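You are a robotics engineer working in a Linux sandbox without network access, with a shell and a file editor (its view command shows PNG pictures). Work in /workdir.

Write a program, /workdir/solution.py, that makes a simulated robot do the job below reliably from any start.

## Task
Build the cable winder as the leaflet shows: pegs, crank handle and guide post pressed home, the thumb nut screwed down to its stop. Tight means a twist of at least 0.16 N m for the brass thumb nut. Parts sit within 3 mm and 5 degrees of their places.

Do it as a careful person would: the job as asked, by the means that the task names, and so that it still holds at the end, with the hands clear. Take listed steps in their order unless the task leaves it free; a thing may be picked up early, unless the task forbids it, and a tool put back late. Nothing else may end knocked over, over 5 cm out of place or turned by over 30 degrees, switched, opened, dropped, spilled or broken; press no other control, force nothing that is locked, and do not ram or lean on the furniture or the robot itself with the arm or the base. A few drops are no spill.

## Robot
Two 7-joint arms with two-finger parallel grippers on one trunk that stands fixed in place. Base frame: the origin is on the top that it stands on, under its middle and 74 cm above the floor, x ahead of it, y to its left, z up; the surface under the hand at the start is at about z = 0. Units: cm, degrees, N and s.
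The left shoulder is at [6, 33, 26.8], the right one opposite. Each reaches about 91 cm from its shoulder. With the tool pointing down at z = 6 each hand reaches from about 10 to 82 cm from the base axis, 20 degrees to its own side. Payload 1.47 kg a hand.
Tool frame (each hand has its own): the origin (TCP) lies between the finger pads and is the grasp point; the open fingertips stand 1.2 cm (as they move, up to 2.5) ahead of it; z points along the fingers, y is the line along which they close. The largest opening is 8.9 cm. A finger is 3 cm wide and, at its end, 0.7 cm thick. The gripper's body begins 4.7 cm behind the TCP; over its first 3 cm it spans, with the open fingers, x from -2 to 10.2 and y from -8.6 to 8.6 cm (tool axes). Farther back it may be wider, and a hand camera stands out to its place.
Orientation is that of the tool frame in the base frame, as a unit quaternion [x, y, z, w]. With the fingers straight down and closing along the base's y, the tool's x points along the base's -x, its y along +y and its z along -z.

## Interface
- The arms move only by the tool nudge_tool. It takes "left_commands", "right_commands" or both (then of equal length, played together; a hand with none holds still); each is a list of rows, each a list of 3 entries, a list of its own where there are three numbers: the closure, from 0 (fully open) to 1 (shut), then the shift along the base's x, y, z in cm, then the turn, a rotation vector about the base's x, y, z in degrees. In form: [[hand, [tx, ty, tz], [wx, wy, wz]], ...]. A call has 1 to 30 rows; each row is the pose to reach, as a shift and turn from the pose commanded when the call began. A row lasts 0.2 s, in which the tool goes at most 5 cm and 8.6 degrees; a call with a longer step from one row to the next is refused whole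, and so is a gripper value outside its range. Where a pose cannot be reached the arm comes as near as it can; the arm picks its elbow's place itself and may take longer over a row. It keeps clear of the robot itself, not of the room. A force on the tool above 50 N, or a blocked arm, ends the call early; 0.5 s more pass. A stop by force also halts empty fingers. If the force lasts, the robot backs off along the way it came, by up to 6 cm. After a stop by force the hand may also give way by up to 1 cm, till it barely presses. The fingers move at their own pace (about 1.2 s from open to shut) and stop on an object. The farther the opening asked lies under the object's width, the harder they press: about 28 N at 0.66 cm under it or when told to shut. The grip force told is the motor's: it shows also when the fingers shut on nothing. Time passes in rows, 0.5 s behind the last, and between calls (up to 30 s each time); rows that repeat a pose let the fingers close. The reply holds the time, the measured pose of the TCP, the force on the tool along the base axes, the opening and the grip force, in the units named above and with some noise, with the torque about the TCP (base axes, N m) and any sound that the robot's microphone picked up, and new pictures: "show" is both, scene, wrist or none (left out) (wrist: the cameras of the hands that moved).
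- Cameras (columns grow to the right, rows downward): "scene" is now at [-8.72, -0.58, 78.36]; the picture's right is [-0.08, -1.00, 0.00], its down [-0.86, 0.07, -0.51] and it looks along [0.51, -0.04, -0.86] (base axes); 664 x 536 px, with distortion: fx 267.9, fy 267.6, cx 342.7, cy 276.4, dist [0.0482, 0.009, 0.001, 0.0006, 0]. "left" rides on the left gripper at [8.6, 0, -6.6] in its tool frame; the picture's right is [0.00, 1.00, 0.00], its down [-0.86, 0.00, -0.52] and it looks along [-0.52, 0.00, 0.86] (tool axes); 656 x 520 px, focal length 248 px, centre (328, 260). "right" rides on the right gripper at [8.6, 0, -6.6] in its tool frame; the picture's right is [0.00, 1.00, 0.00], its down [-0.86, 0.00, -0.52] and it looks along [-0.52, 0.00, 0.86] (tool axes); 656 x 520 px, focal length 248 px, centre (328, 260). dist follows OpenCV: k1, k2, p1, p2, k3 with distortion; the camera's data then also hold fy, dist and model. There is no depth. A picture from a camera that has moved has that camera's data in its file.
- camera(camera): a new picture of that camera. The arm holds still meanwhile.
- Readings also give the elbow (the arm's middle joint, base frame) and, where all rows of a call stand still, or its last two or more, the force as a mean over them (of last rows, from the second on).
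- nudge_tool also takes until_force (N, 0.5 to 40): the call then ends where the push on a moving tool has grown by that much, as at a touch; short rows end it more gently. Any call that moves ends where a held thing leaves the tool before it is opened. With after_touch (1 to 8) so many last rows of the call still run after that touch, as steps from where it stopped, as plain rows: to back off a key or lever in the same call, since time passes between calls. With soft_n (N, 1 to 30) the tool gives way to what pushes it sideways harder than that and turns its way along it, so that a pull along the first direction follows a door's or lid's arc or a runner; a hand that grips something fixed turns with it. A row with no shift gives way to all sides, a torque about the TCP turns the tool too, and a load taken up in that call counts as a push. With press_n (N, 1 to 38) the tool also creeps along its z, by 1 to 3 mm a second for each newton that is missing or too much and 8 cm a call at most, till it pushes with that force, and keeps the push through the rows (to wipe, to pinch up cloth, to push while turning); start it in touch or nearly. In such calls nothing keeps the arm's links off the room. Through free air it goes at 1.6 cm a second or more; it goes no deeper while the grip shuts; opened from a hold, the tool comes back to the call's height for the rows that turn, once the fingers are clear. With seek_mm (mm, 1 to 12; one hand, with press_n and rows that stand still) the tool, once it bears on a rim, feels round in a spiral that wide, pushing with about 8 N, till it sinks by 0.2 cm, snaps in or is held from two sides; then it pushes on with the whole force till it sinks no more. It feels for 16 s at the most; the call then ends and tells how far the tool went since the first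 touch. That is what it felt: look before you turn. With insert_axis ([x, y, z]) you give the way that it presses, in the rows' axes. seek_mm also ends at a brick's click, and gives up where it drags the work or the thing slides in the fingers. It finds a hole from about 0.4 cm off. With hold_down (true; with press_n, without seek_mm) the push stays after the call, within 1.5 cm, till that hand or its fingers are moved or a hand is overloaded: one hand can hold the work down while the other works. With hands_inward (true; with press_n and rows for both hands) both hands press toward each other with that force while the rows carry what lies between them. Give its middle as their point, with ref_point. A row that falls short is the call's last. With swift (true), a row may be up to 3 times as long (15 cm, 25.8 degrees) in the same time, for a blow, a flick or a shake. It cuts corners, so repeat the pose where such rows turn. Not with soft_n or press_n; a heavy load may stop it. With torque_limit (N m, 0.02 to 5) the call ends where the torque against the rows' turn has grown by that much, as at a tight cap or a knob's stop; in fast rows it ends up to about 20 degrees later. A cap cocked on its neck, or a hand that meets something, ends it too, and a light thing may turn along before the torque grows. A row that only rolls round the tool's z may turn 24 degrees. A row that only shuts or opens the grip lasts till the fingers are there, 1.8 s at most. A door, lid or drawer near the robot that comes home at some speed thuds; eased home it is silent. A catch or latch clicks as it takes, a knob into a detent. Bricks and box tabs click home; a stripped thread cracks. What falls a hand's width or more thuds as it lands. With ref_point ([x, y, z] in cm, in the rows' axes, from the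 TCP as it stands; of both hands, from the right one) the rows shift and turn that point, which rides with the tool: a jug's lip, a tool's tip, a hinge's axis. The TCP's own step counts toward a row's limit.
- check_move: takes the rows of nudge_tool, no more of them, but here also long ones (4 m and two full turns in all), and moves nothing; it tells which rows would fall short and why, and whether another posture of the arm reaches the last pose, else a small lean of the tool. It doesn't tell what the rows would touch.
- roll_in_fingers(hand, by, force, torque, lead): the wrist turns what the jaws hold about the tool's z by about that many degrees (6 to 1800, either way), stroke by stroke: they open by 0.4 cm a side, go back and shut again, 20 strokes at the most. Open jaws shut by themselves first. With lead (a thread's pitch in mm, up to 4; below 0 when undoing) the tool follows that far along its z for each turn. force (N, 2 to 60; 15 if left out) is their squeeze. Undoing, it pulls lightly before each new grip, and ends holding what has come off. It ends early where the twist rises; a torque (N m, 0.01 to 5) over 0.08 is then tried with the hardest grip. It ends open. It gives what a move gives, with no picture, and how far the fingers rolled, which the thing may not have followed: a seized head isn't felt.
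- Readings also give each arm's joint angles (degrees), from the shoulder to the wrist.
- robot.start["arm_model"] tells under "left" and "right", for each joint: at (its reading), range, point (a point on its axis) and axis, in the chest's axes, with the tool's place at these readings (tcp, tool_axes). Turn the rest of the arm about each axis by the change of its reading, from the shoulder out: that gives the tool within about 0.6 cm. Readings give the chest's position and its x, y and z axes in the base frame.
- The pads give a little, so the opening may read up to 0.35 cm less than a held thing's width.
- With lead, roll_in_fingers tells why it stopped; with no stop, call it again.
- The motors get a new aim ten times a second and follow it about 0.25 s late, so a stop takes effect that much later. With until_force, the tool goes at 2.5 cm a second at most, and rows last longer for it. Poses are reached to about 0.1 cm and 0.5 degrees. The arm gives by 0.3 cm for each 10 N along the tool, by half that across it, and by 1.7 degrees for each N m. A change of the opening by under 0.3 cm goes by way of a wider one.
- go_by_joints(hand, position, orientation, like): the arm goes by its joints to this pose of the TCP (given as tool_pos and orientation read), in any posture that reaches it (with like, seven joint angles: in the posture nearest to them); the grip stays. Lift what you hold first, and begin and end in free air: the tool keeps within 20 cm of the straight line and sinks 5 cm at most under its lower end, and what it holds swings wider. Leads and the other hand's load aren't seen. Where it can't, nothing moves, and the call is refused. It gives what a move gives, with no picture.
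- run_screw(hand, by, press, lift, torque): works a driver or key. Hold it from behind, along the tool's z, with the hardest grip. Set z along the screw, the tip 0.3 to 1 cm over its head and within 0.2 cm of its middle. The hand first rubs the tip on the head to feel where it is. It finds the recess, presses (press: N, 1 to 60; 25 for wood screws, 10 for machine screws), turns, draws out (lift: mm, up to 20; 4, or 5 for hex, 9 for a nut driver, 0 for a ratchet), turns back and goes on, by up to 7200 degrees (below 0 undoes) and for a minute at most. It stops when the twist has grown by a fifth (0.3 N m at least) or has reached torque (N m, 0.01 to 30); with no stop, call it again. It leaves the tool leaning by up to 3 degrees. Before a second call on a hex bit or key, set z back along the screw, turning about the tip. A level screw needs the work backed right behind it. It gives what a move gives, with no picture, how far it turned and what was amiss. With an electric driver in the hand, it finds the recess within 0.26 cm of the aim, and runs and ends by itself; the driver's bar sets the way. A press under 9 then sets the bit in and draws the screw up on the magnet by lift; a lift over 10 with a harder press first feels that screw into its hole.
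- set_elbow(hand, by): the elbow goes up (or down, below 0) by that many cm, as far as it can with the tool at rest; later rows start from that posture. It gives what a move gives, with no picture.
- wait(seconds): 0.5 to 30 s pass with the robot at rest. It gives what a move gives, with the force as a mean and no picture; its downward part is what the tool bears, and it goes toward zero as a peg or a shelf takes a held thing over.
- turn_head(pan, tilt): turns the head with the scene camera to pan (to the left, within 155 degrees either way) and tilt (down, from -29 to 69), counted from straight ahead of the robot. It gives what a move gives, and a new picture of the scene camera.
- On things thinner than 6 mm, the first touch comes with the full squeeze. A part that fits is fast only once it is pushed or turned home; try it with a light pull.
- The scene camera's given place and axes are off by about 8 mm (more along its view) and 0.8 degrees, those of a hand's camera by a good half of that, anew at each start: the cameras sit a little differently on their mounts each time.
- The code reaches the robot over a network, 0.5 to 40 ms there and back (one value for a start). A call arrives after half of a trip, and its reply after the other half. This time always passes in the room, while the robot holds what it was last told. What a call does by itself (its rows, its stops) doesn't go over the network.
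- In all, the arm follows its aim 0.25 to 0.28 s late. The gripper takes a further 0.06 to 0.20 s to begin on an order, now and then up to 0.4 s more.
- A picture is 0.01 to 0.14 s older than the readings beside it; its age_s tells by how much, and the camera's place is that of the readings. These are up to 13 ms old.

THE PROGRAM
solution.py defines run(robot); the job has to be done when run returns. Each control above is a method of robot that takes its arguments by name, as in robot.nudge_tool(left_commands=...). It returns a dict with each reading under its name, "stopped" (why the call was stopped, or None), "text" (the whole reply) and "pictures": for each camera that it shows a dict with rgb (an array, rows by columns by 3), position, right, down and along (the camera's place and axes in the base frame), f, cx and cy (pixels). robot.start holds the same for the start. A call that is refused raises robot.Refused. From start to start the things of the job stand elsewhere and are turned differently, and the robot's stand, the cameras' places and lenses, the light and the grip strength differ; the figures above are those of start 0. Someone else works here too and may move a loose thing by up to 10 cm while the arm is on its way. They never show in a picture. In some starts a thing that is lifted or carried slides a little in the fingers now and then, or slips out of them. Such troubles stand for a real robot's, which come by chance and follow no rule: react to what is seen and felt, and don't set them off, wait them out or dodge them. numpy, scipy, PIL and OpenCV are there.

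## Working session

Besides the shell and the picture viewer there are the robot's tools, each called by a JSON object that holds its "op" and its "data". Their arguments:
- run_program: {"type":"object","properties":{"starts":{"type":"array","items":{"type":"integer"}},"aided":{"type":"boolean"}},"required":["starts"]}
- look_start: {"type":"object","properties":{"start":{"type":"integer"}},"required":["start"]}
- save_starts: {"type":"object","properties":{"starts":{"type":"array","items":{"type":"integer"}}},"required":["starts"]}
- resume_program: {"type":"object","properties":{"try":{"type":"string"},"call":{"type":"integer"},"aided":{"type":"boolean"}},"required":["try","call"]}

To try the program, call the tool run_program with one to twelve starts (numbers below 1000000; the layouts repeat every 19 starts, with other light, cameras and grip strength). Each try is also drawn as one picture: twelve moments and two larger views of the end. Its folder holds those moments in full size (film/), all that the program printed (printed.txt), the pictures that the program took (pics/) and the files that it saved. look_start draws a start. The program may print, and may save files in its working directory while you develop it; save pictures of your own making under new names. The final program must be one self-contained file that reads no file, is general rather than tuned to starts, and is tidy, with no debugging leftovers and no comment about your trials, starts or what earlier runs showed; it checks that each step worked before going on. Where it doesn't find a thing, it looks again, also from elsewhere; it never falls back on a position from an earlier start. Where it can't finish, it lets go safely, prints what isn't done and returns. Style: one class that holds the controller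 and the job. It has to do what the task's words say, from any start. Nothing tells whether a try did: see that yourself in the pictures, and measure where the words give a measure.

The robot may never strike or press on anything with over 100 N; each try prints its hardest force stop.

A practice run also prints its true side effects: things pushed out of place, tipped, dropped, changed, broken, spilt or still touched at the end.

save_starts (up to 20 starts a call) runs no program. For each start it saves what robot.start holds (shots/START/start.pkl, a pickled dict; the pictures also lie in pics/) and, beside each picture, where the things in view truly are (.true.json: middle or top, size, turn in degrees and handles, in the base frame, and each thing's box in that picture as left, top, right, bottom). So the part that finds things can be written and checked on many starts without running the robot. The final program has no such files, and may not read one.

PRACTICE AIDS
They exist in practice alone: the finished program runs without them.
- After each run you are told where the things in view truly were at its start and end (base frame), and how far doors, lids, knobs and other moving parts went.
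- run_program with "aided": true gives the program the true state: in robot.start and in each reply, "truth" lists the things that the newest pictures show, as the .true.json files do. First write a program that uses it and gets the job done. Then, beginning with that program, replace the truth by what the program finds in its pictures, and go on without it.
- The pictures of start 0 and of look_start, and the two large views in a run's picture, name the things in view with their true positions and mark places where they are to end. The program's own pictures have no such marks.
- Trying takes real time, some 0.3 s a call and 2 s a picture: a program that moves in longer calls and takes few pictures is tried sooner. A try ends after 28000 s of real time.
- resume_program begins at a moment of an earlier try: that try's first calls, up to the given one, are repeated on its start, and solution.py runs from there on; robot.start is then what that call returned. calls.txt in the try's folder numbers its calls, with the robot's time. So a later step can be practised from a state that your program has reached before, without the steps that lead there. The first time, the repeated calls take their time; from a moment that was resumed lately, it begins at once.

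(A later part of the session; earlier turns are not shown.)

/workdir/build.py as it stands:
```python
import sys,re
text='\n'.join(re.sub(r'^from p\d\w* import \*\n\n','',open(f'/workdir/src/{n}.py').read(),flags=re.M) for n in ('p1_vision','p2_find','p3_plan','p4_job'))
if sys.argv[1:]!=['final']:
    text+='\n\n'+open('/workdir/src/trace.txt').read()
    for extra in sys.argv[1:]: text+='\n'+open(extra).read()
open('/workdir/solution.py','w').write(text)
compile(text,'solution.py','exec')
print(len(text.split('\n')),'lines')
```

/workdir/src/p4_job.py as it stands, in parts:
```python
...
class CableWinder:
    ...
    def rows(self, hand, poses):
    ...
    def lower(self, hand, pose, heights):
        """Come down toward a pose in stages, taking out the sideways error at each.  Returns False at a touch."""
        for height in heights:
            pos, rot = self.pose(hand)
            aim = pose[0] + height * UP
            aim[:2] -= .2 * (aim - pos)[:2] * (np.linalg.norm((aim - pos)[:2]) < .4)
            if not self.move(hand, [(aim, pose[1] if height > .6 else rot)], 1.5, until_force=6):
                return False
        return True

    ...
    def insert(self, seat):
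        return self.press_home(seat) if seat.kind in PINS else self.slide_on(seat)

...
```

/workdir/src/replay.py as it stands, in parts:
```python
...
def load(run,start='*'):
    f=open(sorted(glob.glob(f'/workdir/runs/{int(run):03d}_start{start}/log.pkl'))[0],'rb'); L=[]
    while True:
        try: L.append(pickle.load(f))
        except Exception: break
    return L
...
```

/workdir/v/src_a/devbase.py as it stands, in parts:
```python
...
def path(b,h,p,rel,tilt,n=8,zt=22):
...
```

```bash
cd /workdir; cat > t18.py <<'E'
import sys; sys.path.insert(0,'src')
from replay import *
np.set_printoptions(precision=2,suppress=True,linewidth=200)
L=load(15); cmd={h:np.array(L[0][2][h+'_tool_pos']) for h in('left','right')}; rows=[]; prev={h:np.zeros(3) for h in cmd}
for i,(n,k,r) in enumerate(L[1:330],1):
    if n!='nudge_tool': continue
    h='left' if 'left_commands' in k else 'right'; d=np.array(k[h+'_commands'][-1][1]); m=np.array(r[h+'_tool_pos'])
    if r['stopped'] or 'press_n' in k: cmd[h]=m.copy(); prev[h]=np.zeros(3); continue
    cmd[h]=cmd[h]+d; e=m-cmd[h]
    if 'until_force' in k and len(k[h+'_commands'])==1: rows.append(np.r_[d,e-prev[h],m-last]); 
    if 195<=i<=230 or 285<=i<=293: print(i,h[0],len(k[h+'_commands']),'d',d,'moved',m-last,'e',e)
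    prev[h]=e; last=m
A=np.array(rows); d=A[:,:2].ravel(); mv=A[:,6:8].ravel()
for lo,hi in((0,.02),(.02,.04),(.04,.06),(.06,.09),(.09,.13),(.13,.3)):
    s=(abs(d)>=lo)&(abs(d)<hi); print(lo,hi,s.sum(),'cmd %.3f moved %.3f sd %.3f'%(abs(d[s]).mean(),(mv*np.sign(d))[s].mean(),(mv*np.sign(d)-abs(d))[s].std()))
E
python3 t18.py
```

```text
195 l 1 d [ 0.02  0.01 -0.48] moved [-0.02  0.01 -0.54] e [-0.08  0.02 -0.02]
196 l 3 d [ 0.04  0.01 -3.02] moved [ 0.11  0.09 -2.99] e [-0.    0.1   0.01]
197 l 1 d [-0.05 -0.07 -0.73] moved [-0.13 -0.18 -0.75] e [-0.08 -0.01 -0.01]
198 l 3 d [0. 0. 0.] moved [-0.01  0.01 -0.01] e [-0.09 -0.   -0.02]
199 l 1 d [0. 0. 0.] moved [ 0.   -0.01  0.  ] e [-0.09 -0.01 -0.02]
200 l 10 d [ 0.   0.  14.3] moved [-0.05  0.15 14.21] e [-0.14  0.14 -0.11]
202 l 10 d [10.83 16.34  0.09] moved [10.67 16.28  0.1 ] e [-0.3   0.08 -0.1 ]
203 l 1 d [0. 0. 0.] moved [0.01 0.01 0.  ] e [-0.29  0.09 -0.1 ]
204 l 6 d [ 0.15  0.02 -8.49] moved [ 0.29 -0.04 -8.39] e [-0.15  0.03 -0.  ]
205 l 1 d [-0.08  0.05 -0.7 ] moved [-0.03  0.   -0.72] e [-0.09 -0.03 -0.02]
206 l 1 d [0. 0. 0.] moved [ 0.    0.01 -0.01] e [-0.09 -0.02 -0.03]
207 l 1 d [-0.04  0.01 -0.27] moved [ 0.    0.02 -0.23] e [-0.05 -0.01  0.02]
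208 l 1 d [-0.04 -0.   -0.29] moved [-0.12 -0.04 -0.35] e [-0.12 -0.05 -0.04]
209 l 1 d [ 0.05  0.03 -0.09] moved [ 0.01  0.12 -0.09] e [-0.17  0.04 -0.03]
210 l 1 d [ 0.04 -0.07 -0.12] moved [ 0.11 -0.09 -0.14] e [-0.1   0.02 -0.05]
213 l 3 d [0. 0. 0.] moved [ 0.08 -0.02 -1.29] e [-0.01  0.01  0.03]
214 l 7 d [0.   0.   9.58] moved [-0.22 -0.09  9.01] e [-0.23 -0.08 -0.54]
215 l 1 d [0. 0. 0.] moved [ 0.01  0.   -0.02] e [-0.22 -0.08 -0.56]
218 l 15 d [-16.73 -15.08   0.59] moved [-16.49 -14.94   0.64] e [ 0.02  0.06 -0.51]
219 l 1 d [0. 0. 0.] moved [-0.07  0.    0.02] e [-0.05  0.06 -0.49]
220 l 6 d [-0.12 -0.06 -8.43] moved [-0.22 -0.07 -8.35] e [-0.16  0.06 -0.41]
221 l 1 d [0. 0. 0.] moved [ 0.    0.   -0.01] e [-0.16  0.06 -0.42]
222 l 1 d [ 0.07 -0.02 -0.57] moved [ 0.14 -0.04 -0.62] e [-0.09  0.03 -0.47]
223 l 3 d [-0.04  0.02 -3.03] moved [-0.09  0.04 -3.19] e [-0.14  0.06 -0.63]
224 l 1 d [ 0.03 -0.02 -0.54] moved [ 0.    0.   -0.55] e [-0.17  0.07 -0.64]
225 l 3 d [0. 0. 0.] moved [ 0.    0.   -0.01] e [-0.17  0.07 -0.65]
226 l 1 d [0. 0. 0.] moved [0. 0. 0.] e [-0.17  0.07 -0.65]
227 l 10 d [ 0.   0.  14.3] moved [ 0.    0.02 14.43] e [-0.17  0.09 -0.52]
229 l 13 d [20.51 17.39 -0.13] moved [20.56 17.18  0.02] e [-0.12 -0.12 -0.37]
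230 l 1 d [0. 0. 0.] moved [-0.02 -0.03  0.  ] e [-0.14 -0.15 -0.37]
285 r 18 d [10.36 28.35  0.03] moved [10.42 28.2  -0.15] e [-0.07 -0.15 -0.67]
286 r 1 d [0. 0. 0.] moved [ 0.03 -0.01  0.  ] e [-0.04 -0.16 -0.67]
287 r 6 d [-0.07  0.12 -8.39] moved [-0.1   0.18 -8.2 ] e [-0.07 -0.1  -0.48]
288 r 1 d [ 0.01 -0.03 -0.79] moved [-0.01  0.01 -0.75] e [-0.09 -0.06 -0.44]
289 r 1 d [0. 0. 0.] moved [-0.05 -0.02 -0.01] e [-0.14 -0.08 -0.45]
290 r 1 d [ 0.01 -0.   -0.31] moved [ 0.    0.02 -0.3 ] e [-0.16 -0.06 -0.44]
291 r 1 d [ 0.01 -0.02 -0.26] moved [ 0.13 -0.07 -0.27] e [-0.04 -0.11 -0.45]
292 r 1 d [-0.09  0.04 -0.14] moved [-0.21  0.14 -0.24] e [-0.16 -0.01 -0.55]
293 r 1 d [ 0.08 -0.07 -0.02] moved [ 0.13 -0.15  0.03] e [-0.11 -0.09 -0.51]
0 0.02 68 cmd 0.010 moved 0.014 sd 0.045
0.02 0.04 54 cmd 0.029 moved 0.044 sd 0.052
0.04 0.06 30 cmd 0.049 moved 0.073 sd 0.047
0.06 0.09 27 cmd 0.072 moved 0.105 sd 0.053
0.09 0.13 13 cmd 0.103 moved 0.149 sd 0.030
0.13 0.3 2 cmd 0.149 moved 0.210 sd 0.044
```

```bash
cd /workdir; python3 - <<'E'
p='src/p4_job.py'; s=open(p).read()
s=s.replace("aim[:2] -= .2 * (aim - pos)[:2] * (np.linalg.norm((aim - pos)[:2]) < .4)","aim[:2] -= .45 * (aim - pos)[:2] * (np.linalg.norm((aim - pos)[:2]) < .25)")
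s=s.replace("taking out the sideways error at each.","taking out part of the sideways error at each.")
open(p,'w').write(s)
E
python3 build.py; cat > sumr.sh <<'E'
#!/bin/bash
# short account of tries: sumr.sh RUN
for d in $(ls -d /workdir/runs/$1_start* | sort -t t -k3 -n); do echo "== $(basename $d) $(tail -1 $d/calls.txt)"; grep "^Trouble\|^Not done\|^The cable\|CRASH\|Error\|^SET_DOWN\|REFUSED\|^cpu" $d/printed.txt | cut -c1-200 | uniq -c; echo "   seeks $(grep -c seek_mm $d/printed.txt), aligns $(grep -c '\* track_winder' $d/printed.txt)"; done
E
chmod +x sumr.sh
```

```text
1433 lines
```

{"op": "run_program", "data": {"starts": [3,17,5,2]}}

```text
start 3: the program ran to its end; ended at 791 s after 358 calls; force stops 0; side effects: none; picture: runs/018_start3/film.png
truly, at the start (base frame, cm): winder foot middle [23.4, 1.5, 5.8], turned 176.0 degrees; orange bearing ring middle [43.0, -0.2, 0.6], turned 53.0 degrees; blue disc middle [16.6, 17.3, 1.6], turned 8.0 degrees; yellow disc middle [35.9, 23.0, 1.3], turned -115.0 degrees; winding peg middle [9.8, -10.9, 2.7], turned -130.0 degrees; winding peg middle [34.3, -3.1, 2.7], turned -18.0 degrees; winding peg middle [15.2, -9.5, 2.7], turned 14.0 degrees; winding peg middle [28.5, 9.7, 2.7], turned -58.0 degrees; brass thumb nut middle [40.0, -26.1, 0.7], turned 173.0 degrees; red crank handle middle [44.3, -14.7, 2.7], turned 132.0 degrees; black guide post middle [29.7, -25.8, 0.9], turned -7.0 degrees; cable winder leaflet middle [57.4, 1.0, 13.3], turned -90.0 degrees; peg block middle [30.9, -14.9, 0.9], turned -87.0 degrees; light switch rocker middle [68.5, -42.0, 45.3], turned to 7.0 degrees (shut -7.0, open 7.0)
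truly, at the end (base frame, cm): winder foot middle [23.5, 1.5, 5.8], turned 176.0 degrees; blue disc middle [25.9, 1.3, 4.6], turned -7.0 degrees; yellow disc middle [25.9, 1.3, 8.9], turned 173.0 degrees; winding peg middle [25.5, -1.7, 5.9], turned -79.0 degrees; winding peg middle [28.9, 0.9, 5.9], turned -11.0 degrees; winding peg middle [26.3, 4.2, 5.9], turned 8.0 degrees; winding peg middle [22.9, 1.6, 5.9], turned -43.0 degrees; brass thumb nut middle [25.8, 1.3, 10.9], turned -130.0 degrees; red crank handle middle [23.7, 4.0, 10.4], turned 173.0 degrees; black guide post middle [17.4, 2.0, 4.2], turned 13.0 degrees; silver battery charger middle [34.8, 56.0, 3.4], turned 90.0 degrees; green blanking plug middle [34.8, 47.0, 2.4], turned 90.0 degrees; purple cell middle [38.9, 46.5, 3.5], turned -90.0 degrees; plug block middle [37.8, 61.0, 1.8], turned -90.0 degrees; purple cell middle [42.7, 46.5, 3.5], turned 90.0 degrees; ceramic fuse middle [37.8, 40.5, 2.0], turned 90.0 degrees
truly, parts that move: light switch rocker turns from -7 (shut) to 7 (open) degrees: 7 at the start, 7 to 7 on the way, 7 at the end
 7.4 ]), array([-0.55, -0.01, -0.83])) ['0.57/114', '0.37/116', '0.76/110']
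   338 t755 nudge r 10 [29.34, -29.71, 17.42] F [0.1, -0.1, -0.1] w 1.79 19.6 e55  
MOUNT right post at [17.42  1.82  0.55] tilt -34 swing 72 cost 0.0
   340 t760 nudge r 20 [24.11, 3.0, 21.84] F [0.6, -1.0, -0.4] w 1.79 20.1 e56  
   341 t761 nudge r 3 [15.63, 3.14, 21.7] F [-0.1, 0.2, -0.9] w 1.79 20.2 e56  
   342 t762 nudge r 1 [15.63, 3.14, 21.69] F [0.3, -0.7, 0.4] w 1.79 19.8 e56 show=wrist  
  * track_hold (array([2.3 , 0.01, 7.44]), array([-0.55, -0.  , -0.83])) ['0.89/111']
  * track_winder [25.99  1.23] 176.0 spool [-0.06  0.01] 173.4 ['0.88/621']
   343 t767 nudge r 8 [15.53, 3.09, 10.73] F [-0.2, 0.4, -0.2] w 1.79 20.5 e54 until_force=6  
   344 t768 nudge r 1 [15.63, 3.06, 10.07] F [1.7, -0.4, -0.1] w 1.79 20.3 e54 until_force=6  
   345 t768 nudge r 1 [15.6, 3.05, 10.08] F [-0.1, 0.7, 0.2] w 1.79 20.2 e54 show=wrist  
  * track_hold (array([2.29, 0.03, 7.43]), array([-0.55, -0.01, -0.83])) ['0.94/111']
  * track_winder [26.07  1.23] 175.9 spool [-0.06 -0.01] 172.6 ['0.65/391']
   346 t770 nudge r 1 [15.59, 3.06, 9.77] F [-0.2, 0.0, 0.4] w 1.79 20.5 e54 until_force=6  
   347 t770 nudge r 1 [15.7, 3.04, 9.48] F [-0.1, -0.4, -0.5] w 1.79 20.1 e54 until_force=6  
   348 t771 nudge r 1 [15.79, 3.08, 9.46] F [-0.6, -0.1, -0.6] w 1.79 19.7 e54 until_force=6  
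   349 t772 nudge r 1 [15.83, 3.09, 9.21] F [-0.7, -0.8, -0.2] w 1.79 19.9 e54 until_force=6  
   350 t774 nudge r 13 [15.82, 3.09, 8.6] F [0.1, 0.0, -0.5] w 1.79 20.1 e53 until_force=5 stopped in row 8 (right hand): the force on the tool changed by as muc 
   351 t776 nudge r 8 [15.78, 3.22, 8.03] F [-0.2, -1.4, 12.0] w 1.79 20.5 e52 press_n=13  snap
   352 t778 nudge r 3 [15.77, 3.2, 8.02] F [-1.3, 0.4, -0.8] w 2.75 0.0 e52  
   353 t780 nudge r 7 [15.83, 3.07, 16.95] F [0.5, -0.5, 0.7] w 2.75 0.0 e56  
   354 t780 nudge r 1 [15.82, 3.06, 16.94] F [0.6, -0.5, -0.3] w 2.75 0.1 e56 show=wrist  
  * is_seated ('post', True, array([ 0.01,  0.01, -0.01,  0.  ])) ['0.74/106']
The post is mounted.
  * complete [26.01  1.27] 175.3 spool 173.1 ['0.74/106']
FINISH 
RECOVER 
   355 t782 nudge r 3 [15.82, 3.05, 16.94] F [0.1, -0.1, -0.2] w 2.75 0.2 e56  
   356 t783 nudge r 1 [15.83, 3.12, 17.64] F [-0.7, -0.4, -0.2] w 2.75 0.1 e56  
   357 t787 nudge r 20 [35.82, -26.7, 23.79] F [0.4, -0.9, 0.2] w 2.75 0.0 e55  
   358 t791 nudge r 17 [30.12, -56.1, 29.95] F [-0.2, 0.0, -0.4] w 2.75 0.0 e55  
The cable winder is built.
cpu 63

start 17: the program ran to its end; ended at 860 s after 418 calls; force stops 0; side effects: none; picture: runs/018_start17/film.png
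truly, at the start (base frame, cm): winder foot middle [30.2, -0.7, 5.8], turned -162.0 degrees; orange bearing ring middle [31.5, 14.5, 0.6], turned 67.0 degrees; blue disc middle [12.5, 17.1, 1.6], turned 75.0 degrees; yellow disc middle [35.9, 23.9, 1.3], turned -85.0 degrees; winding peg middle [39.9, -12.0, 2.7], turned 16.0 degrees; winding peg middle [26.6, -30.0, 2.7], turned 139.0 degrees; winding peg middle [49.8, -23.8, 2.7], turned 106.0 degrees; winding peg middle [33.1, -9.9, 0.7], turned 1.0 degrees; brass thumb nut middle [44.4, -3.9, 0.7], turned -95.0 degrees; red crank handle middle [16.5, -18.1, 2.7], turned -90.0 degrees; black guide post middle [15.4, -21.8, 3.6], turned -178.0 degrees; light switch rocker middle [73.5, -42.0, 45.3], turned to 7.0 degrees (shut -7.0, open 7.0); cable winder leaflet middle [61.3, 6.1, 13.3], turned -95.0 degrees; peg block middle [31.5, -19.5, 0.9], turned -90.0 degrees; black fuse cap middle [41.5, 33.5, 1.3], turned 90.0 degrees; ceramic fuse middle [42.8, 40.5, 2.0], turned 90.0 degrees
truly, at the end (base frame, cm): winder foot middle [30.2, -0.7, 5.8], turned -162.0 degrees; blue disc middle [32.5, 0.0, 4.6], turned 109.0 degrees; yellow disc middle [32.5, 0.0, 8.9], turned -161.0 degrees; winding peg middle [29.7, -1.0, 5.9], turned 16.0 degrees; winding peg middle [35.4, 1.0, 5.9], turned 171.0 degrees; winding peg middle [31.6, 2.8, 5.9], turned 145.0 degrees; winding peg middle [33.5, -2.9, 5.9], turned 96.0 degrees; brass thumb nut middle [32.5, 0.0, 10.9], turned -102.0 degrees; red crank handle middle [29.4, 1.5, 10.4], turned -23.0 degrees; black guide post middle [24.4, -2.5, 4.2], turned -86.0 degrees; silver battery charger middle [39.8, 56.0, 3.4], turned 90.0 degrees; green blanking plug middle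 [39.8, 47.0, 2.4], turned 90.0 degrees; purple cell middle [43.9, 46.5, 3.5], turned -90.0 degrees; plug block middle [42.8, 61.0, 1.8], turned -90.0 degrees; purple cell middle [47.7, 46.5, 3.5], turned 90.0 degrees; ceramic fuse middle [42.8, 40.5, 2.0], turned 90.0 degrees
truly, parts that move: light switch rocker turns from -7 (shut) to 7 (open) degrees: 7 at the start, 7 to 7 on the way, 7 at the end
([-0.31,  0.  , -0.95])) ['0.83/117']
   398 t824 nudge r 10 [15.52, -21.58, 21.56] F [0.1, 0.8, -0.2] w 1.75 18.1 e46  
MOUNT right post at [24.43 -2.69  0.55] tilt -18 swing 93 cost 0.4
   400 t829 nudge r 20 [24.12, -2.55, 21.39] F [-0.3, 0.2, -0.2] w 1.75 18.1 e55  
   401 t830 nudge r 1 [24.15, -2.64, 21.63] F [-0.8, -1.0, 0.5] w 1.75 18.3 e56  
   402 t831 nudge r 1 [24.15, -2.64, 21.62] F [0.3, -0.4, -0.2] w 1.75 18.8 e56 show=wrist  
  * track_hold (array([1.99, 0.  , 7.12]), array([-0.36, -0.  , -0.93])) ['0.44/118', '0.55/117', '0.34/118']
  * track_winder [32.59 -0.03] -162.1 spool [-0.04 -0.  ] -160.0 ['0.79/616']
   403 t836 nudge r 8 [24.0, -2.29, 10.61] F [0.7, 0.1, 0.7] w 1.75 18.1 e56 until_force=6  
   404 t837 nudge r 1 [23.93, -2.27, 10.05] F [0.0, -0.8, 0.1] w 1.75 18.0 e56 until_force=6  
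   405 t838 nudge r 1 [23.94, -2.28, 10.05] F [-0.9, 0.5, 0.1] w 1.75 18.5 e56 show=wrist  
  * track_hold (array([1.95, 0.01, 7.1 ]), array([-0.35, -0.  , -0.94])) ['0.85/117']
  * track_winder [32.68 -0.05] -162.1 spool [-0.06 -0.03] -162.0 ['0.61/418']
   406 t839 nudge r 1 [23.94, -2.29, 9.57] F [-0.6, 0.1, -1.3] w 1.75 18.5 e56 until_force=6  
   407 t839 nudge r 1 [24.05, -2.4, 9.44] F [-1.1, -0.5, -0.9] w 1.75 18.6 e56 until_force=6  
   408 t840 nudge r 1 [23.94, -2.38, 9.31] F [0.4, 0.1, 1.2] w 1.75 18.0 e56 until_force=6  
   409 t841 nudge r 1 [24.08, -2.39, 9.13] F [0.4, 0.0, 0.4] w 1.75 18.6 e56 until_force=6  
   410 t843 nudge r 14 [24.04, -2.37, 8.38] F [-0.8, -1.3, -2.0] w 1.75 18.3 e56 until_force=5 stopped in row 9 (right hand): the force on the tool changed by as muc 
   411 t845 nudge r 8 [24.06, -2.27, 7.86] F [1.0, -3.5, 10.1] w 1.75 18.4 e56 press_n=13  snap
   412 t847 nudge r 3 [24.06, -2.28, 7.86] F [-0.2, 0.0, -0.9] w 2.77 0.1 e56  
   413 t849 nudge r 7 [23.97, -2.32, 16.98] F [0.1, 0.3, 0.3] w 2.77 0.0 e56  
   414 t850 nudge r 1 [23.97, -2.3, 16.97] F [-0.4, -0.6, 0.9] w 2.77 0.1 e56 show=wrist  
  * is_seated ('post', True, array([0.02, 0.04, 0.02, 0.  ])) ['0.70/100']
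The post is mounted.
  * complete [32.6  -0.03] -162.1 spool -160.1 ['0.70/100']
FINISH 
RECOVER 
   415 t851 nudge r 3 [23.97, -2.31, 16.96] F [-0.5, 1.2, -0.9] w 2.77 0.0 e56  
   416 t852 nudge r 1 [23.94, -2.25, 17.59] F [-1.1, -0.1, -0.4] w 2.77 0.1 e55  
   417 t857 nudge r 20 [36.11, -32.18, 24.52] F [0.1, -0.1, 0.5] w 2.77 0.0 e55  
   418 t860 nudge r 15 [29.89, -55.98, 30.02] F [0.4, 0.2, 0.0] w 2.77 0.0 e55  
The cable winder is built.
cpu 73

start 5: the program ran to its end; ended at 588 s after 335 calls; force stops 0; side effects: none; picture: runs/018_start5/film.png
truly, at the start (base frame, cm): winder foot middle [20.9, -36.2, 5.8], turned 180.0 degrees; orange bearing ring middle [36.5, -41.6, 0.6], turned -46.0 degrees; blue disc middle [14.5, -17.8, 1.6], turned -147.0 degrees; yellow disc middle [33.0, -13.9, 1.3], turned -179.0 degrees; winding peg middle [35.0, -21.7, 2.7], turned 160.0 degrees; winding peg middle [39.1, -36.2, 2.7], turned -45.0 degrees; winding peg middle [9.7, -59.8, 2.7], turned -35.0 degrees; winding peg middle [35.7, -29.9, 2.7], turned 9.0 degrees; brass thumb nut middle [45.7, -45.7, 0.7], turned 129.0 degrees; red crank handle middle [48.2, -33.3, 2.7], turned 176.0 degrees; black guide post middle [18.4, -44.8, 3.6], turned -148.0 degrees; black fuse cap middle [41.5, -1.5, 1.3], turned 90.0 degrees; ceramic fuse middle [42.8, 5.5, 2.0], turned 90.0 degrees; purple cell middle [43.9, 11.5, 3.5], turned -90.0 degrees; green blanking plug middle [39.8, 12.0, 2.4], turned 90.0 degrees; purple cell middle [47.7, 11.5, 3.5], turned 90.0 degrees
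truly, at the end (base frame, cm): winder foot middle [20.9, -36.2, 5.8], turned 180.0 degrees; orange bearing ring middle [23.3, -36.2, 2.4], turned -49.0 degrees; blue disc middle [23.3, -36.2, 4.6], turned 178.0 degrees; yellow disc middle [33.0, -13.9, 1.3], turned -179.0 degrees; winding peg middle [26.3, -36.3, 5.9], turned 128.0 degrees; winding peg middle [23.3, -39.2, 5.9], turned -64.0 degrees; winding peg middle [23.9, -8.4, 2.7], turned -33.0 degrees; winding peg middle [23.4, -33.2, 5.9], turned 7.0 degrees; brass thumb nut middle [45.7, -45.7, 0.7], turned 129.0 degrees; red crank handle middle [48.2, -33.3, 2.7], turned 176.0 degrees; black guide post middle [18.4, -44.8, 3.6], turned -148.0 degrees; peg block middle [31.5, -54.5, 0.9], turned -90.0 degrees; small parts block middle [33.0, 64.5, 1.0], turned -90.0 degrees; cable winder leaflet middle [61.3, -39.3, 13.3], turned -93.0 degrees; battery case middle [29.5, 88.0, 1.1], turned -90.0 degrees; plug block middle [42.8, 26.0, 1.8], turned -90.0 degrees
1.34 19.0 e56 until_force=2 stopped in row 11 (right hand): the force on the tool changed by as mu 
   312 t548 nudge r 3 [24.24, -8.52, 4.95] F [-0.7, 0.7, -0.1] w 3.21 0.1 e56  
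   313 t551 nudge r 9 [24.23, -8.62, 17.45] F [-0.3, -0.4, -0.1] w 3.21 0.2 e53  
PICK right peg at [24.  -8.5  0. ] tilt 0 swing -54 cost 0.0
   315 t554 nudge r 4 [24.06, -8.45, 17.55] F [-0.7, 0.5, -0.5] w 3.21 0.0 e52  
   316 t554 nudge r 1 [24.07, -8.44, 17.57] F [0.6, 1.3, -0.9] w 3.21 0.1 e52 show=wrist  
  * track_part [24.13 -8.54  0.  ] ['0.69/90']
   317 t558 nudge r 6 [23.95, -8.39, 9.13] F [0.5, 0.0, -0.1] w 3.21 0.0 e55 until_force=6  
   318 t559 nudge r 1 [23.97, -8.39, 9.17] F [0.6, 0.3, -0.1] w 3.21 0.1 e55 show=wrist  
  * track_part [24.11 -8.58  0.  ] ['0.61/94']
   319 t560 nudge r 1 [24.09, -8.59, 8.64] F [0.3, 0.6, -0.6] w 3.21 0.0 e55 until_force=6  
   320 t562 nudge r 3 [24.12, -8.65, 5.5] F [-0.4, 0.1, 0.1] w 3.21 0.1 e56 until_force=6  
   321 t562 nudge r 1 [24.07, -8.54, 4.87] F [0.3, -0.2, -0.2] w 3.21 0.1 e56 until_force=6  
   322 t564 nudge r 3 [24.07, -8.55, 4.85] F [0.7, 0.1, 0.1] w 1.35 18.5 e56  
   323 t565 nudge r 1 [24.06, -8.55, 4.85] F [-0.2, -1.0, -0.3] w 1.35 18.8 e56 show=wrist  
  * track_hold (array([0.15, 0.04, 4.62]), array([ 0.05, -0.01, -1.  ])) ['0.30/90', '0.34/86', '0.49/93']
   324 t568 nudge r 10 [24.17, -8.5, 19.07] F [0.2, -1.0, -1.3] w 1.35 18.6 e52  
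SET_DOWN 
   326 t569 nudge r 4 [23.6, -8.58, 18.91] F [-0.1, 1.1, -0.3] w 1.35 18.3 e51  
   327 t570 nudge r 1 [23.61, -8.57, 18.92] F [0.1, 0.3, 0.2] w 1.35 18.3 e51 show=wrist  
  * track_hold (array([0.16, 0.03, 4.64]), array([ 0.04, -0.01, -1.  ])) ['0.75/90']
   328 t575 nudge r 9 [23.59, -8.44, 6.48] F [0.3, -0.3, 0.0] w 1.35 18.8 e55 until_force=6  
   329 t576 nudge r 1 [23.57, -8.53, 5.45] F [0.2, -0.8, -0.3] w 1.35 19.2 e55 until_force=6  
   330 t578 nudge r 14 [23.64, -8.5, 4.95] F [-0.3, 0.6, 0.7] w 1.35 18.7 e56 until_force=2 stopped in row 6 (right hand): the force on the tool changed by as muc 
   331 t580 nudge r 3 [23.56, -8.42, 4.94] F [-0.5, -0.5, -0.2] w 3.19 0.1 e56  
   332 t582 nudge r 9 [23.65, -8.55, 17.55] F [0.0, 0.4, -0.4] w 3.19 0.1 e52  
FINISH 
RECOVER 
   333 t583 nudge r 3 [23.65, -8.53, 17.54] F [0.4, -0.3, 0.1] w 3.19 0.1 e52  
   334 t584 nudge r 1 [23.66, -8.53, 17.54] F [-0.1, 0.3, 0.0] w 3.19 0.1 e52  
   335 t588 nudge r 19 [29.75, -56.04, 30.16] F [-0.4, 0.2, 0.2] w 3.19 0.1 e55  
Not done: peg, yellow, nut, handle, post
cpu 54

start 2: the program ran to its end; ended at 698 s after 321 calls; force stops 0; side effects: none; picture: runs/018_start2/film.png
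truly, at the start (base frame, cm): winder foot middle [12.8, -2.8, 5.8], turned 93.0 degrees; orange bearing ring middle [30.5, 1.6, 0.6], turned 98.0 degrees; blue disc middle [14.9, 18.6, 1.6], turned 145.0 degrees; yellow disc middle [35.4, 21.9, 1.3], turned 103.0 degrees; winding peg middle [44.5, -18.7, 2.7], turned 133.0 degrees; winding peg middle [26.4, 5.7, 2.7], turned -148.0 degrees; winding peg middle [25.7, 22.7, 2.7], turned -40.0 degrees; winding peg middle [39.9, 2.1, 2.7], turned 31.0 degrees; brass thumb nut middle [24.7, -34.4, 0.7], turned -103.0 degrees; red crank handle middle [34.7, -22.9, 2.7], turned 141.0 degrees; black guide post middle [37.2, -4.9, 3.6], turned -104.0 degrees; cable winder leaflet middle [56.1, 6.0, 13.3], turned -91.0 degrees; peg block middle [26.5, -19.5, 0.9], turned -90.0 degrees; black fuse cap middle [36.5, 33.5, 1.3], turned 90.0 degrees; ceramic fuse middle [37.8, 40.5, 2.0], turned 90.0 degrees
truly, at the end (base frame, cm): winder foot middle [12.8, -2.8, 5.8], turned 93.0 degrees; blue disc middle [12.9, -5.2, 4.6], turned 93.0 degrees; yellow disc middle [12.9, -5.2, 8.9], turned 94.0 degrees; winding peg middle [9.9, -5.3, 5.9], turned 180.0 degrees; winding peg middle [13.0, -8.2, 5.9], turned -98.0 degrees; winding peg middle [15.9, -5.0, 5.9], turned -9.0 degrees; brass thumb nut middle [12.9, -5.2, 10.9], turned -103.0 degrees; red crank handle middle [15.2, -2.6, 10.4], turned -169.0 degrees; black guide post middle [12.5, 3.3, 4.2], turned -69.0 degrees; silver battery charger middle [34.8, 56.0, 3.4], turned 90.0 degrees; green blanking plug middle [34.8, 47.0, 2.4], turned 90.0 degrees; purple cell middle [38.9, 46.5, 3.5], turned -90.0 degrees; plug block middle [37.8, 61.0, 1.8], turned -90.0 degrees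; purple cell middle [42.7, 46.5, 3.5], turned 90.0 degrees; charging bar leaflet middle [57.8, 59.0, 13.3], turned -90.0 degrees; black fuse cap middle [36.5, 33.5, 1.3], turned 90.0 degrees
664 nudge r 1 [37.45, -4.77, 7.13] F [0.0, 0.2, 0.7] w 1.75 21.4 e53 show=wrist  
  * track_hold (array([ 1.91, -0.05,  6.88]), array([-0.31,  0.  , -0.95])) ['0.86/105']
   302 t666 nudge r 10 [37.37, -4.71, 21.49] F [-0.3, -0.2, -0.6] w 1.75 22.0 e55  
MOUNT right post at [12.44  3.28  0.55] tilt -18 swing -16 cost 0.0
   304 t670 nudge r 12 [12.84, 3.45, 21.28] F [0.2, 0.3, -0.4] w 1.75 21.4 e56  
   305 t670 nudge r 1 [12.89, 3.47, 21.29] F [0.1, -0.2, 0.1] w 1.75 22.0 e57 show=wrist  
  * track_hold (array([ 1.88, -0.04,  6.93]), array([-0.3 , -0.01, -0.95])) ['0.84/104']
  * track_winder [12.86 -5.25] 92.8 spool [0.01 0.08] 93.9 ['0.93/578']
   306 t676 nudge r 8 [12.81, 3.51, 10.51] F [0.1, 0.4, -0.4] w 1.75 21.6 e56 until_force=6  
   307 t676 nudge r 1 [12.68, 3.52, 9.76] F [0.9, 0.2, 0.0] w 1.75 21.3 e55 until_force=6  
   308 t677 nudge r 1 [12.66, 3.5, 9.76] F [0.1, -0.4, 0.2] w 1.75 21.9 e55 show=wrist  
  * track_hold (array([ 1.83, -0.01,  6.95]), array([-0.29, -0.01, -0.96])) ['0.78/105']
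  * track_winder [12.89 -5.27] 92.9 spool [0.01 0.08] 93.1 ['0.78/321']
   309 t678 nudge r 1 [12.64, 3.48, 9.55] F [-0.3, 0.7, 1.1] w 1.75 21.4 e55 until_force=6  
   310 t679 nudge r 1 [12.57, 3.37, 9.3] F [0.2, -0.5, -0.5] w 1.75 22.2 e56 until_force=6  
   311 t680 nudge r 1 [12.62, 3.53, 9.09] F [0.1, -0.4, 0.5] w 1.75 21.1 e56 until_force=6  
   312 t680 nudge r 1 [12.62, 3.42, 8.97] F [0.9, -0.4, -0.7] w 1.75 21.5 e56 until_force=6  
   313 t683 nudge r 14 [12.66, 3.37, 8.32] F [1.0, 0.4, -1.4] w 1.75 21.2 e56 until_force=5 stopped in row 9 (right hand): the force on the tool changed by as muc 
   314 t685 nudge r 8 [12.68, 3.51, 7.75] F [1.5, -2.9, 11.5] w 1.75 21.2 e55 press_n=13  snap
   315 t687 nudge r 3 [12.67, 3.5, 7.75] F [-0.3, -0.3, 0.0] w 2.73 0.2 e55  
   316 t689 nudge r 7 [12.67, 3.36, 16.91] F [0.5, 0.2, 1.0] w 2.77 0.1 e56  
   317 t690 nudge r 1 [12.68, 3.36, 16.94] F [-0.1, -0.4, 0.2] w 2.77 0.0 e56 show=wrist  
  * is_seated ('post', True, array([ 0.01, -0.01,  0.01,  0.  ])) ['0.89/96']
The post is mounted.
  * complete [12.87 -5.29] 92.6 spool 94.0 ['0.89/96']
FINISH 
RECOVER 
   318 t691 nudge r 3 [12.68, 3.36, 16.93] F [0.0, 0.5, -0.5] w 2.77 0.0 e56  
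   319 t692 nudge r 1 [12.67, 3.33, 17.53] F [0.0, 0.2, -0.1] w 2.77 0.0 e56  
   320 t696 nudge r 20 [34.93, -45.76, 27.65] F [-0.6, -0.1, -0.2] w 2.71 0.1 e54  
   321 t698 nudge r 5 [29.74, -55.87, 29.7] F [-0.8, -0.9, -0.3] w 2.71 0.1 e54  
The cable winder is built.
cpu 49
```

```bash
cd /workdir; ./sumr.sh 018
```

```text
== 018_start2 321 697.9 s nudge_tool
      1 The cable winder is built.
      1 cpu 49
   seeks 2, aligns 20
== 018_start3 358 791.3 s nudge_tool
      1 Trouble: the ring isn't where it was.
      1 The cable winder is built.
      1 cpu 63
   seeks 2, aligns 20
== 018_start5 335 588.2 s nudge_tool
      8 SET_DOWN 
      1 Not done: peg, yellow, nut, handle, post
      1 cpu 54
   seeks 2, aligns 10
== 018_start17 418 860.2 s nudge_tool
      1 SET_DOWN 
      1 Trouble: the nut isn't where it was.
      1 SET_DOWN 
      1 The cable winder is built.
      1 cpu 73
   seeks 1, aligns 20
```

```bash
cd /workdir; for s in 3 17; do echo "=== $s"; grep -v "nudge\|set_e" runs/018_start$s/printed.txt | grep -B6 -A8 "^Trouble" | cut -c1-330; done; echo === 5;  grep -v "nudge\|set_e" runs/018_start5/printed.txt | cut -c1-200 | sed -n '1,200p' | grep -v "track_\|is_seated\|complete" | head -70
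```

```text
=== 3
SURVEY 
  * is_seated ('ring', False, array([ 0.  , -0.  ,  0.09,  0.  ])) ['0.18/453']
  * take_stock missing []; block[ 30.88 -14.91  -0.  ] blue[16.61 17.24 -0.  ] yellow[35.88 23.01  0.  ] ring[43.02 -0.23 -0.  ] nut[ 39.9  -26.12  -0.  ] handle[ 44.25 -14.72   0.  ] peg[  9.77 -10.94   0.  ] peg[15.14 -9.52  0.  ] peg[28.5   9.71  0.  ] peg[34.29 -3.11  0.  ] post[ 29.84 -22.32   0.89] ['0.32/414', '0.37/448',
PICK left ring at [43.02 -0.23 -0.  ] tilt -18 swing -78 cost 0.0
  * track_part [42.99 -0.24 -0.  ] ['0.89/85']
  * track_part failed ['0.08/85']
Trouble: the ring isn't where it was.
RECOVER 
SURVEY 
  * is_seated ('ring', False, array([-0.  , -0.  , -0.01,  0.  ])) ['0.15/480']
  * take_stock missing []; block[ 30.89 -14.9   -0.  ] blue[16.62 17.26 -0.  ] yellow[35.89 23.01  0.  ] nut[ 39.93 -26.14  -0.  ] handle[ 44.28 -14.73  -0.  ] peg[  9.77 -10.92   0.  ] peg[15.15 -9.48  0.  ] peg[28.51  9.72  0.  ] peg[34.27 -3.11  0.  ] post[ 29.81 -22.32   0.89] ring[38.61  8.64 -0.  ] ['0.61/137', '0.54/48', 
PICK right ring at [38.61  8.64 -0.  ] tilt -18 swing 83 cost 0.0
  * track_part [38.59  8.64 -0.  ] ['0.93/85']
  * track_part [38.68  8.64 -0.  ] ['0.80/85']
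  * track_hold (array([ 0.62, -0.01,  3.1 ]), array([-0.32, -0.  , -0.95])) ['0.88/85']
=== 17
  * track_hold (array([3.41, 0.01, 2.09]), array([-1.  , -0.  , -0.01])) ['0.16/108', '0.15/105', '0.28/104']
SET_DOWN 
   190 check right right hand would fall short: row 3, 4, 5 (row 3: the arm would meet the other arm; short by 3.7 cm and 14.0 de
   192 check right right hand would fall short: row 3, 4, 5 (row 3: the arm would meet the other arm; short by 1.1 cm and 5.0 deg
   194 check right right hand would fall short: row 3, 4, 5 (row 3: the arm would meet the other arm; short by 3.3 cm and 11.0 de
  * track_hold (array([ 3.42, -0.04,  2.22]), array([-1.  , -0.02,  0.  ])) ['0.31/101', '0.29/108', '0.33/101']
Trouble: the nut isn't where it was.
RECOVER 
SURVEY 
  * take_stock missing []; block[ 31.46 -19.46  -0.  ] yellow[35.84 23.89  0.  ] nut[44.4  -3.86 -0.  ] post[ 15.34 -21.8    0.  ] handle[ 16.42 -18.09   0.  ] ['0.87/356', '0.77/655', '0.76/546']
SET_DOWN 
   230 check right right hand would fall short: row 6, 7, 8 (row 6: the arm would meet the other arm; short by 4.2 cm and 3.0 deg
   232 check right right hand would fall short: row 6, 7, 8 (row 6: the arm would meet the other arm; short by 1.2 cm and 1.0 deg
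   234 check right right hand would fall short: row 6, 7, 8 (row 6: the arm would meet the other arm; short by 3.4 cm and 2.0 deg
  * track_hold (array([ 3.17, -0.05,  2.45]), array([-1.  , -0.02, -0.01])) ['0.28/103', '0.35/105', '0.33/106']
=== 5
RECOVER 
SURVEY 
  * take_stock missing []; block[ 31.53 -54.42  -0.  ] blue[ 14.55 -17.75  -0.  ] yellow[ 32.98 -13.84   0.  ] ring[ 36.56 -41.57  -0.  ] nut[ 45.67 -45.65  -0.  ] post[ 18.39 -44.82   0.  ] handle[ 4
PICK right ring at [ 36.56 -41.57  -0.  ] tilt -18 swing -44 cost 0.0
MOUNT right ring at [ 23.37 -36.21   4.9 ] tilt -18 swing -49 cost 0.0
The ring is mounted.
PICK right blue at [ 14.55 -17.75  -0.  ] tilt -18 swing -27 cost 0.0
MOUNT right blue at [ 23.28 -36.05   3.  ] tilt -19 swing 10 cost 0.3
The blue is mounted.
PICK right peg at [ 35.02 -21.63   0.  ] tilt -35 swing 8 cost 0.0
MOUNT right peg at [ 26.32 -36.16   3.2 ] tilt -35 swing 8 cost 0.1
The peg is mounted.
PICK right peg at [ 39.11 -36.14  -0.  ] tilt -35 swing -68 cost 0.0
MOUNT right peg at [ 23.15 -39.19   3.2 ] tilt -35 swing -70 cost 0.8
The peg is mounted.
PICK right peg at [ 35.75 -29.86  -0.  ] tilt -35 swing 83 cost 0.0
MOUNT right peg at [ 23.4  -33.05   3.2 ] tilt -34 swing 88 cost 1.2
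The peg is mounted.
PICK right peg at [  9.72 -59.71   0.  ] tilt 0 swing 82 cost 0.0
SET_DOWN 
PICK right peg at [24.  -8.5  0. ] tilt 0 swing -54 cost 0.0
SET_DOWN 
PICK right peg at [24.  -8.5  0. ] tilt 0 swing -54 cost 0.0
SET_DOWN 
PICK right peg at [24.  -8.5  0. ] tilt 0 swing -54 cost 0.0
SET_DOWN 
PICK right peg at [24.  -8.5  0. ] tilt 0 swing -54 cost 0.0
SET_DOWN 
PICK right peg at [24.  -8.5  0. ] tilt 0 swing -54 cost 0.0
SET_DOWN 
PICK right peg at [24.  -8.5  0. ] tilt 0 swing -54 cost 0.0
SET_DOWN 
PICK right peg at [24.  -8.5  0. ] tilt 0 swing -54 cost 0.0
SET_DOWN 
FINISH 
RECOVER 
Not done: peg, yellow, nut, handle, post
cpu 54
```

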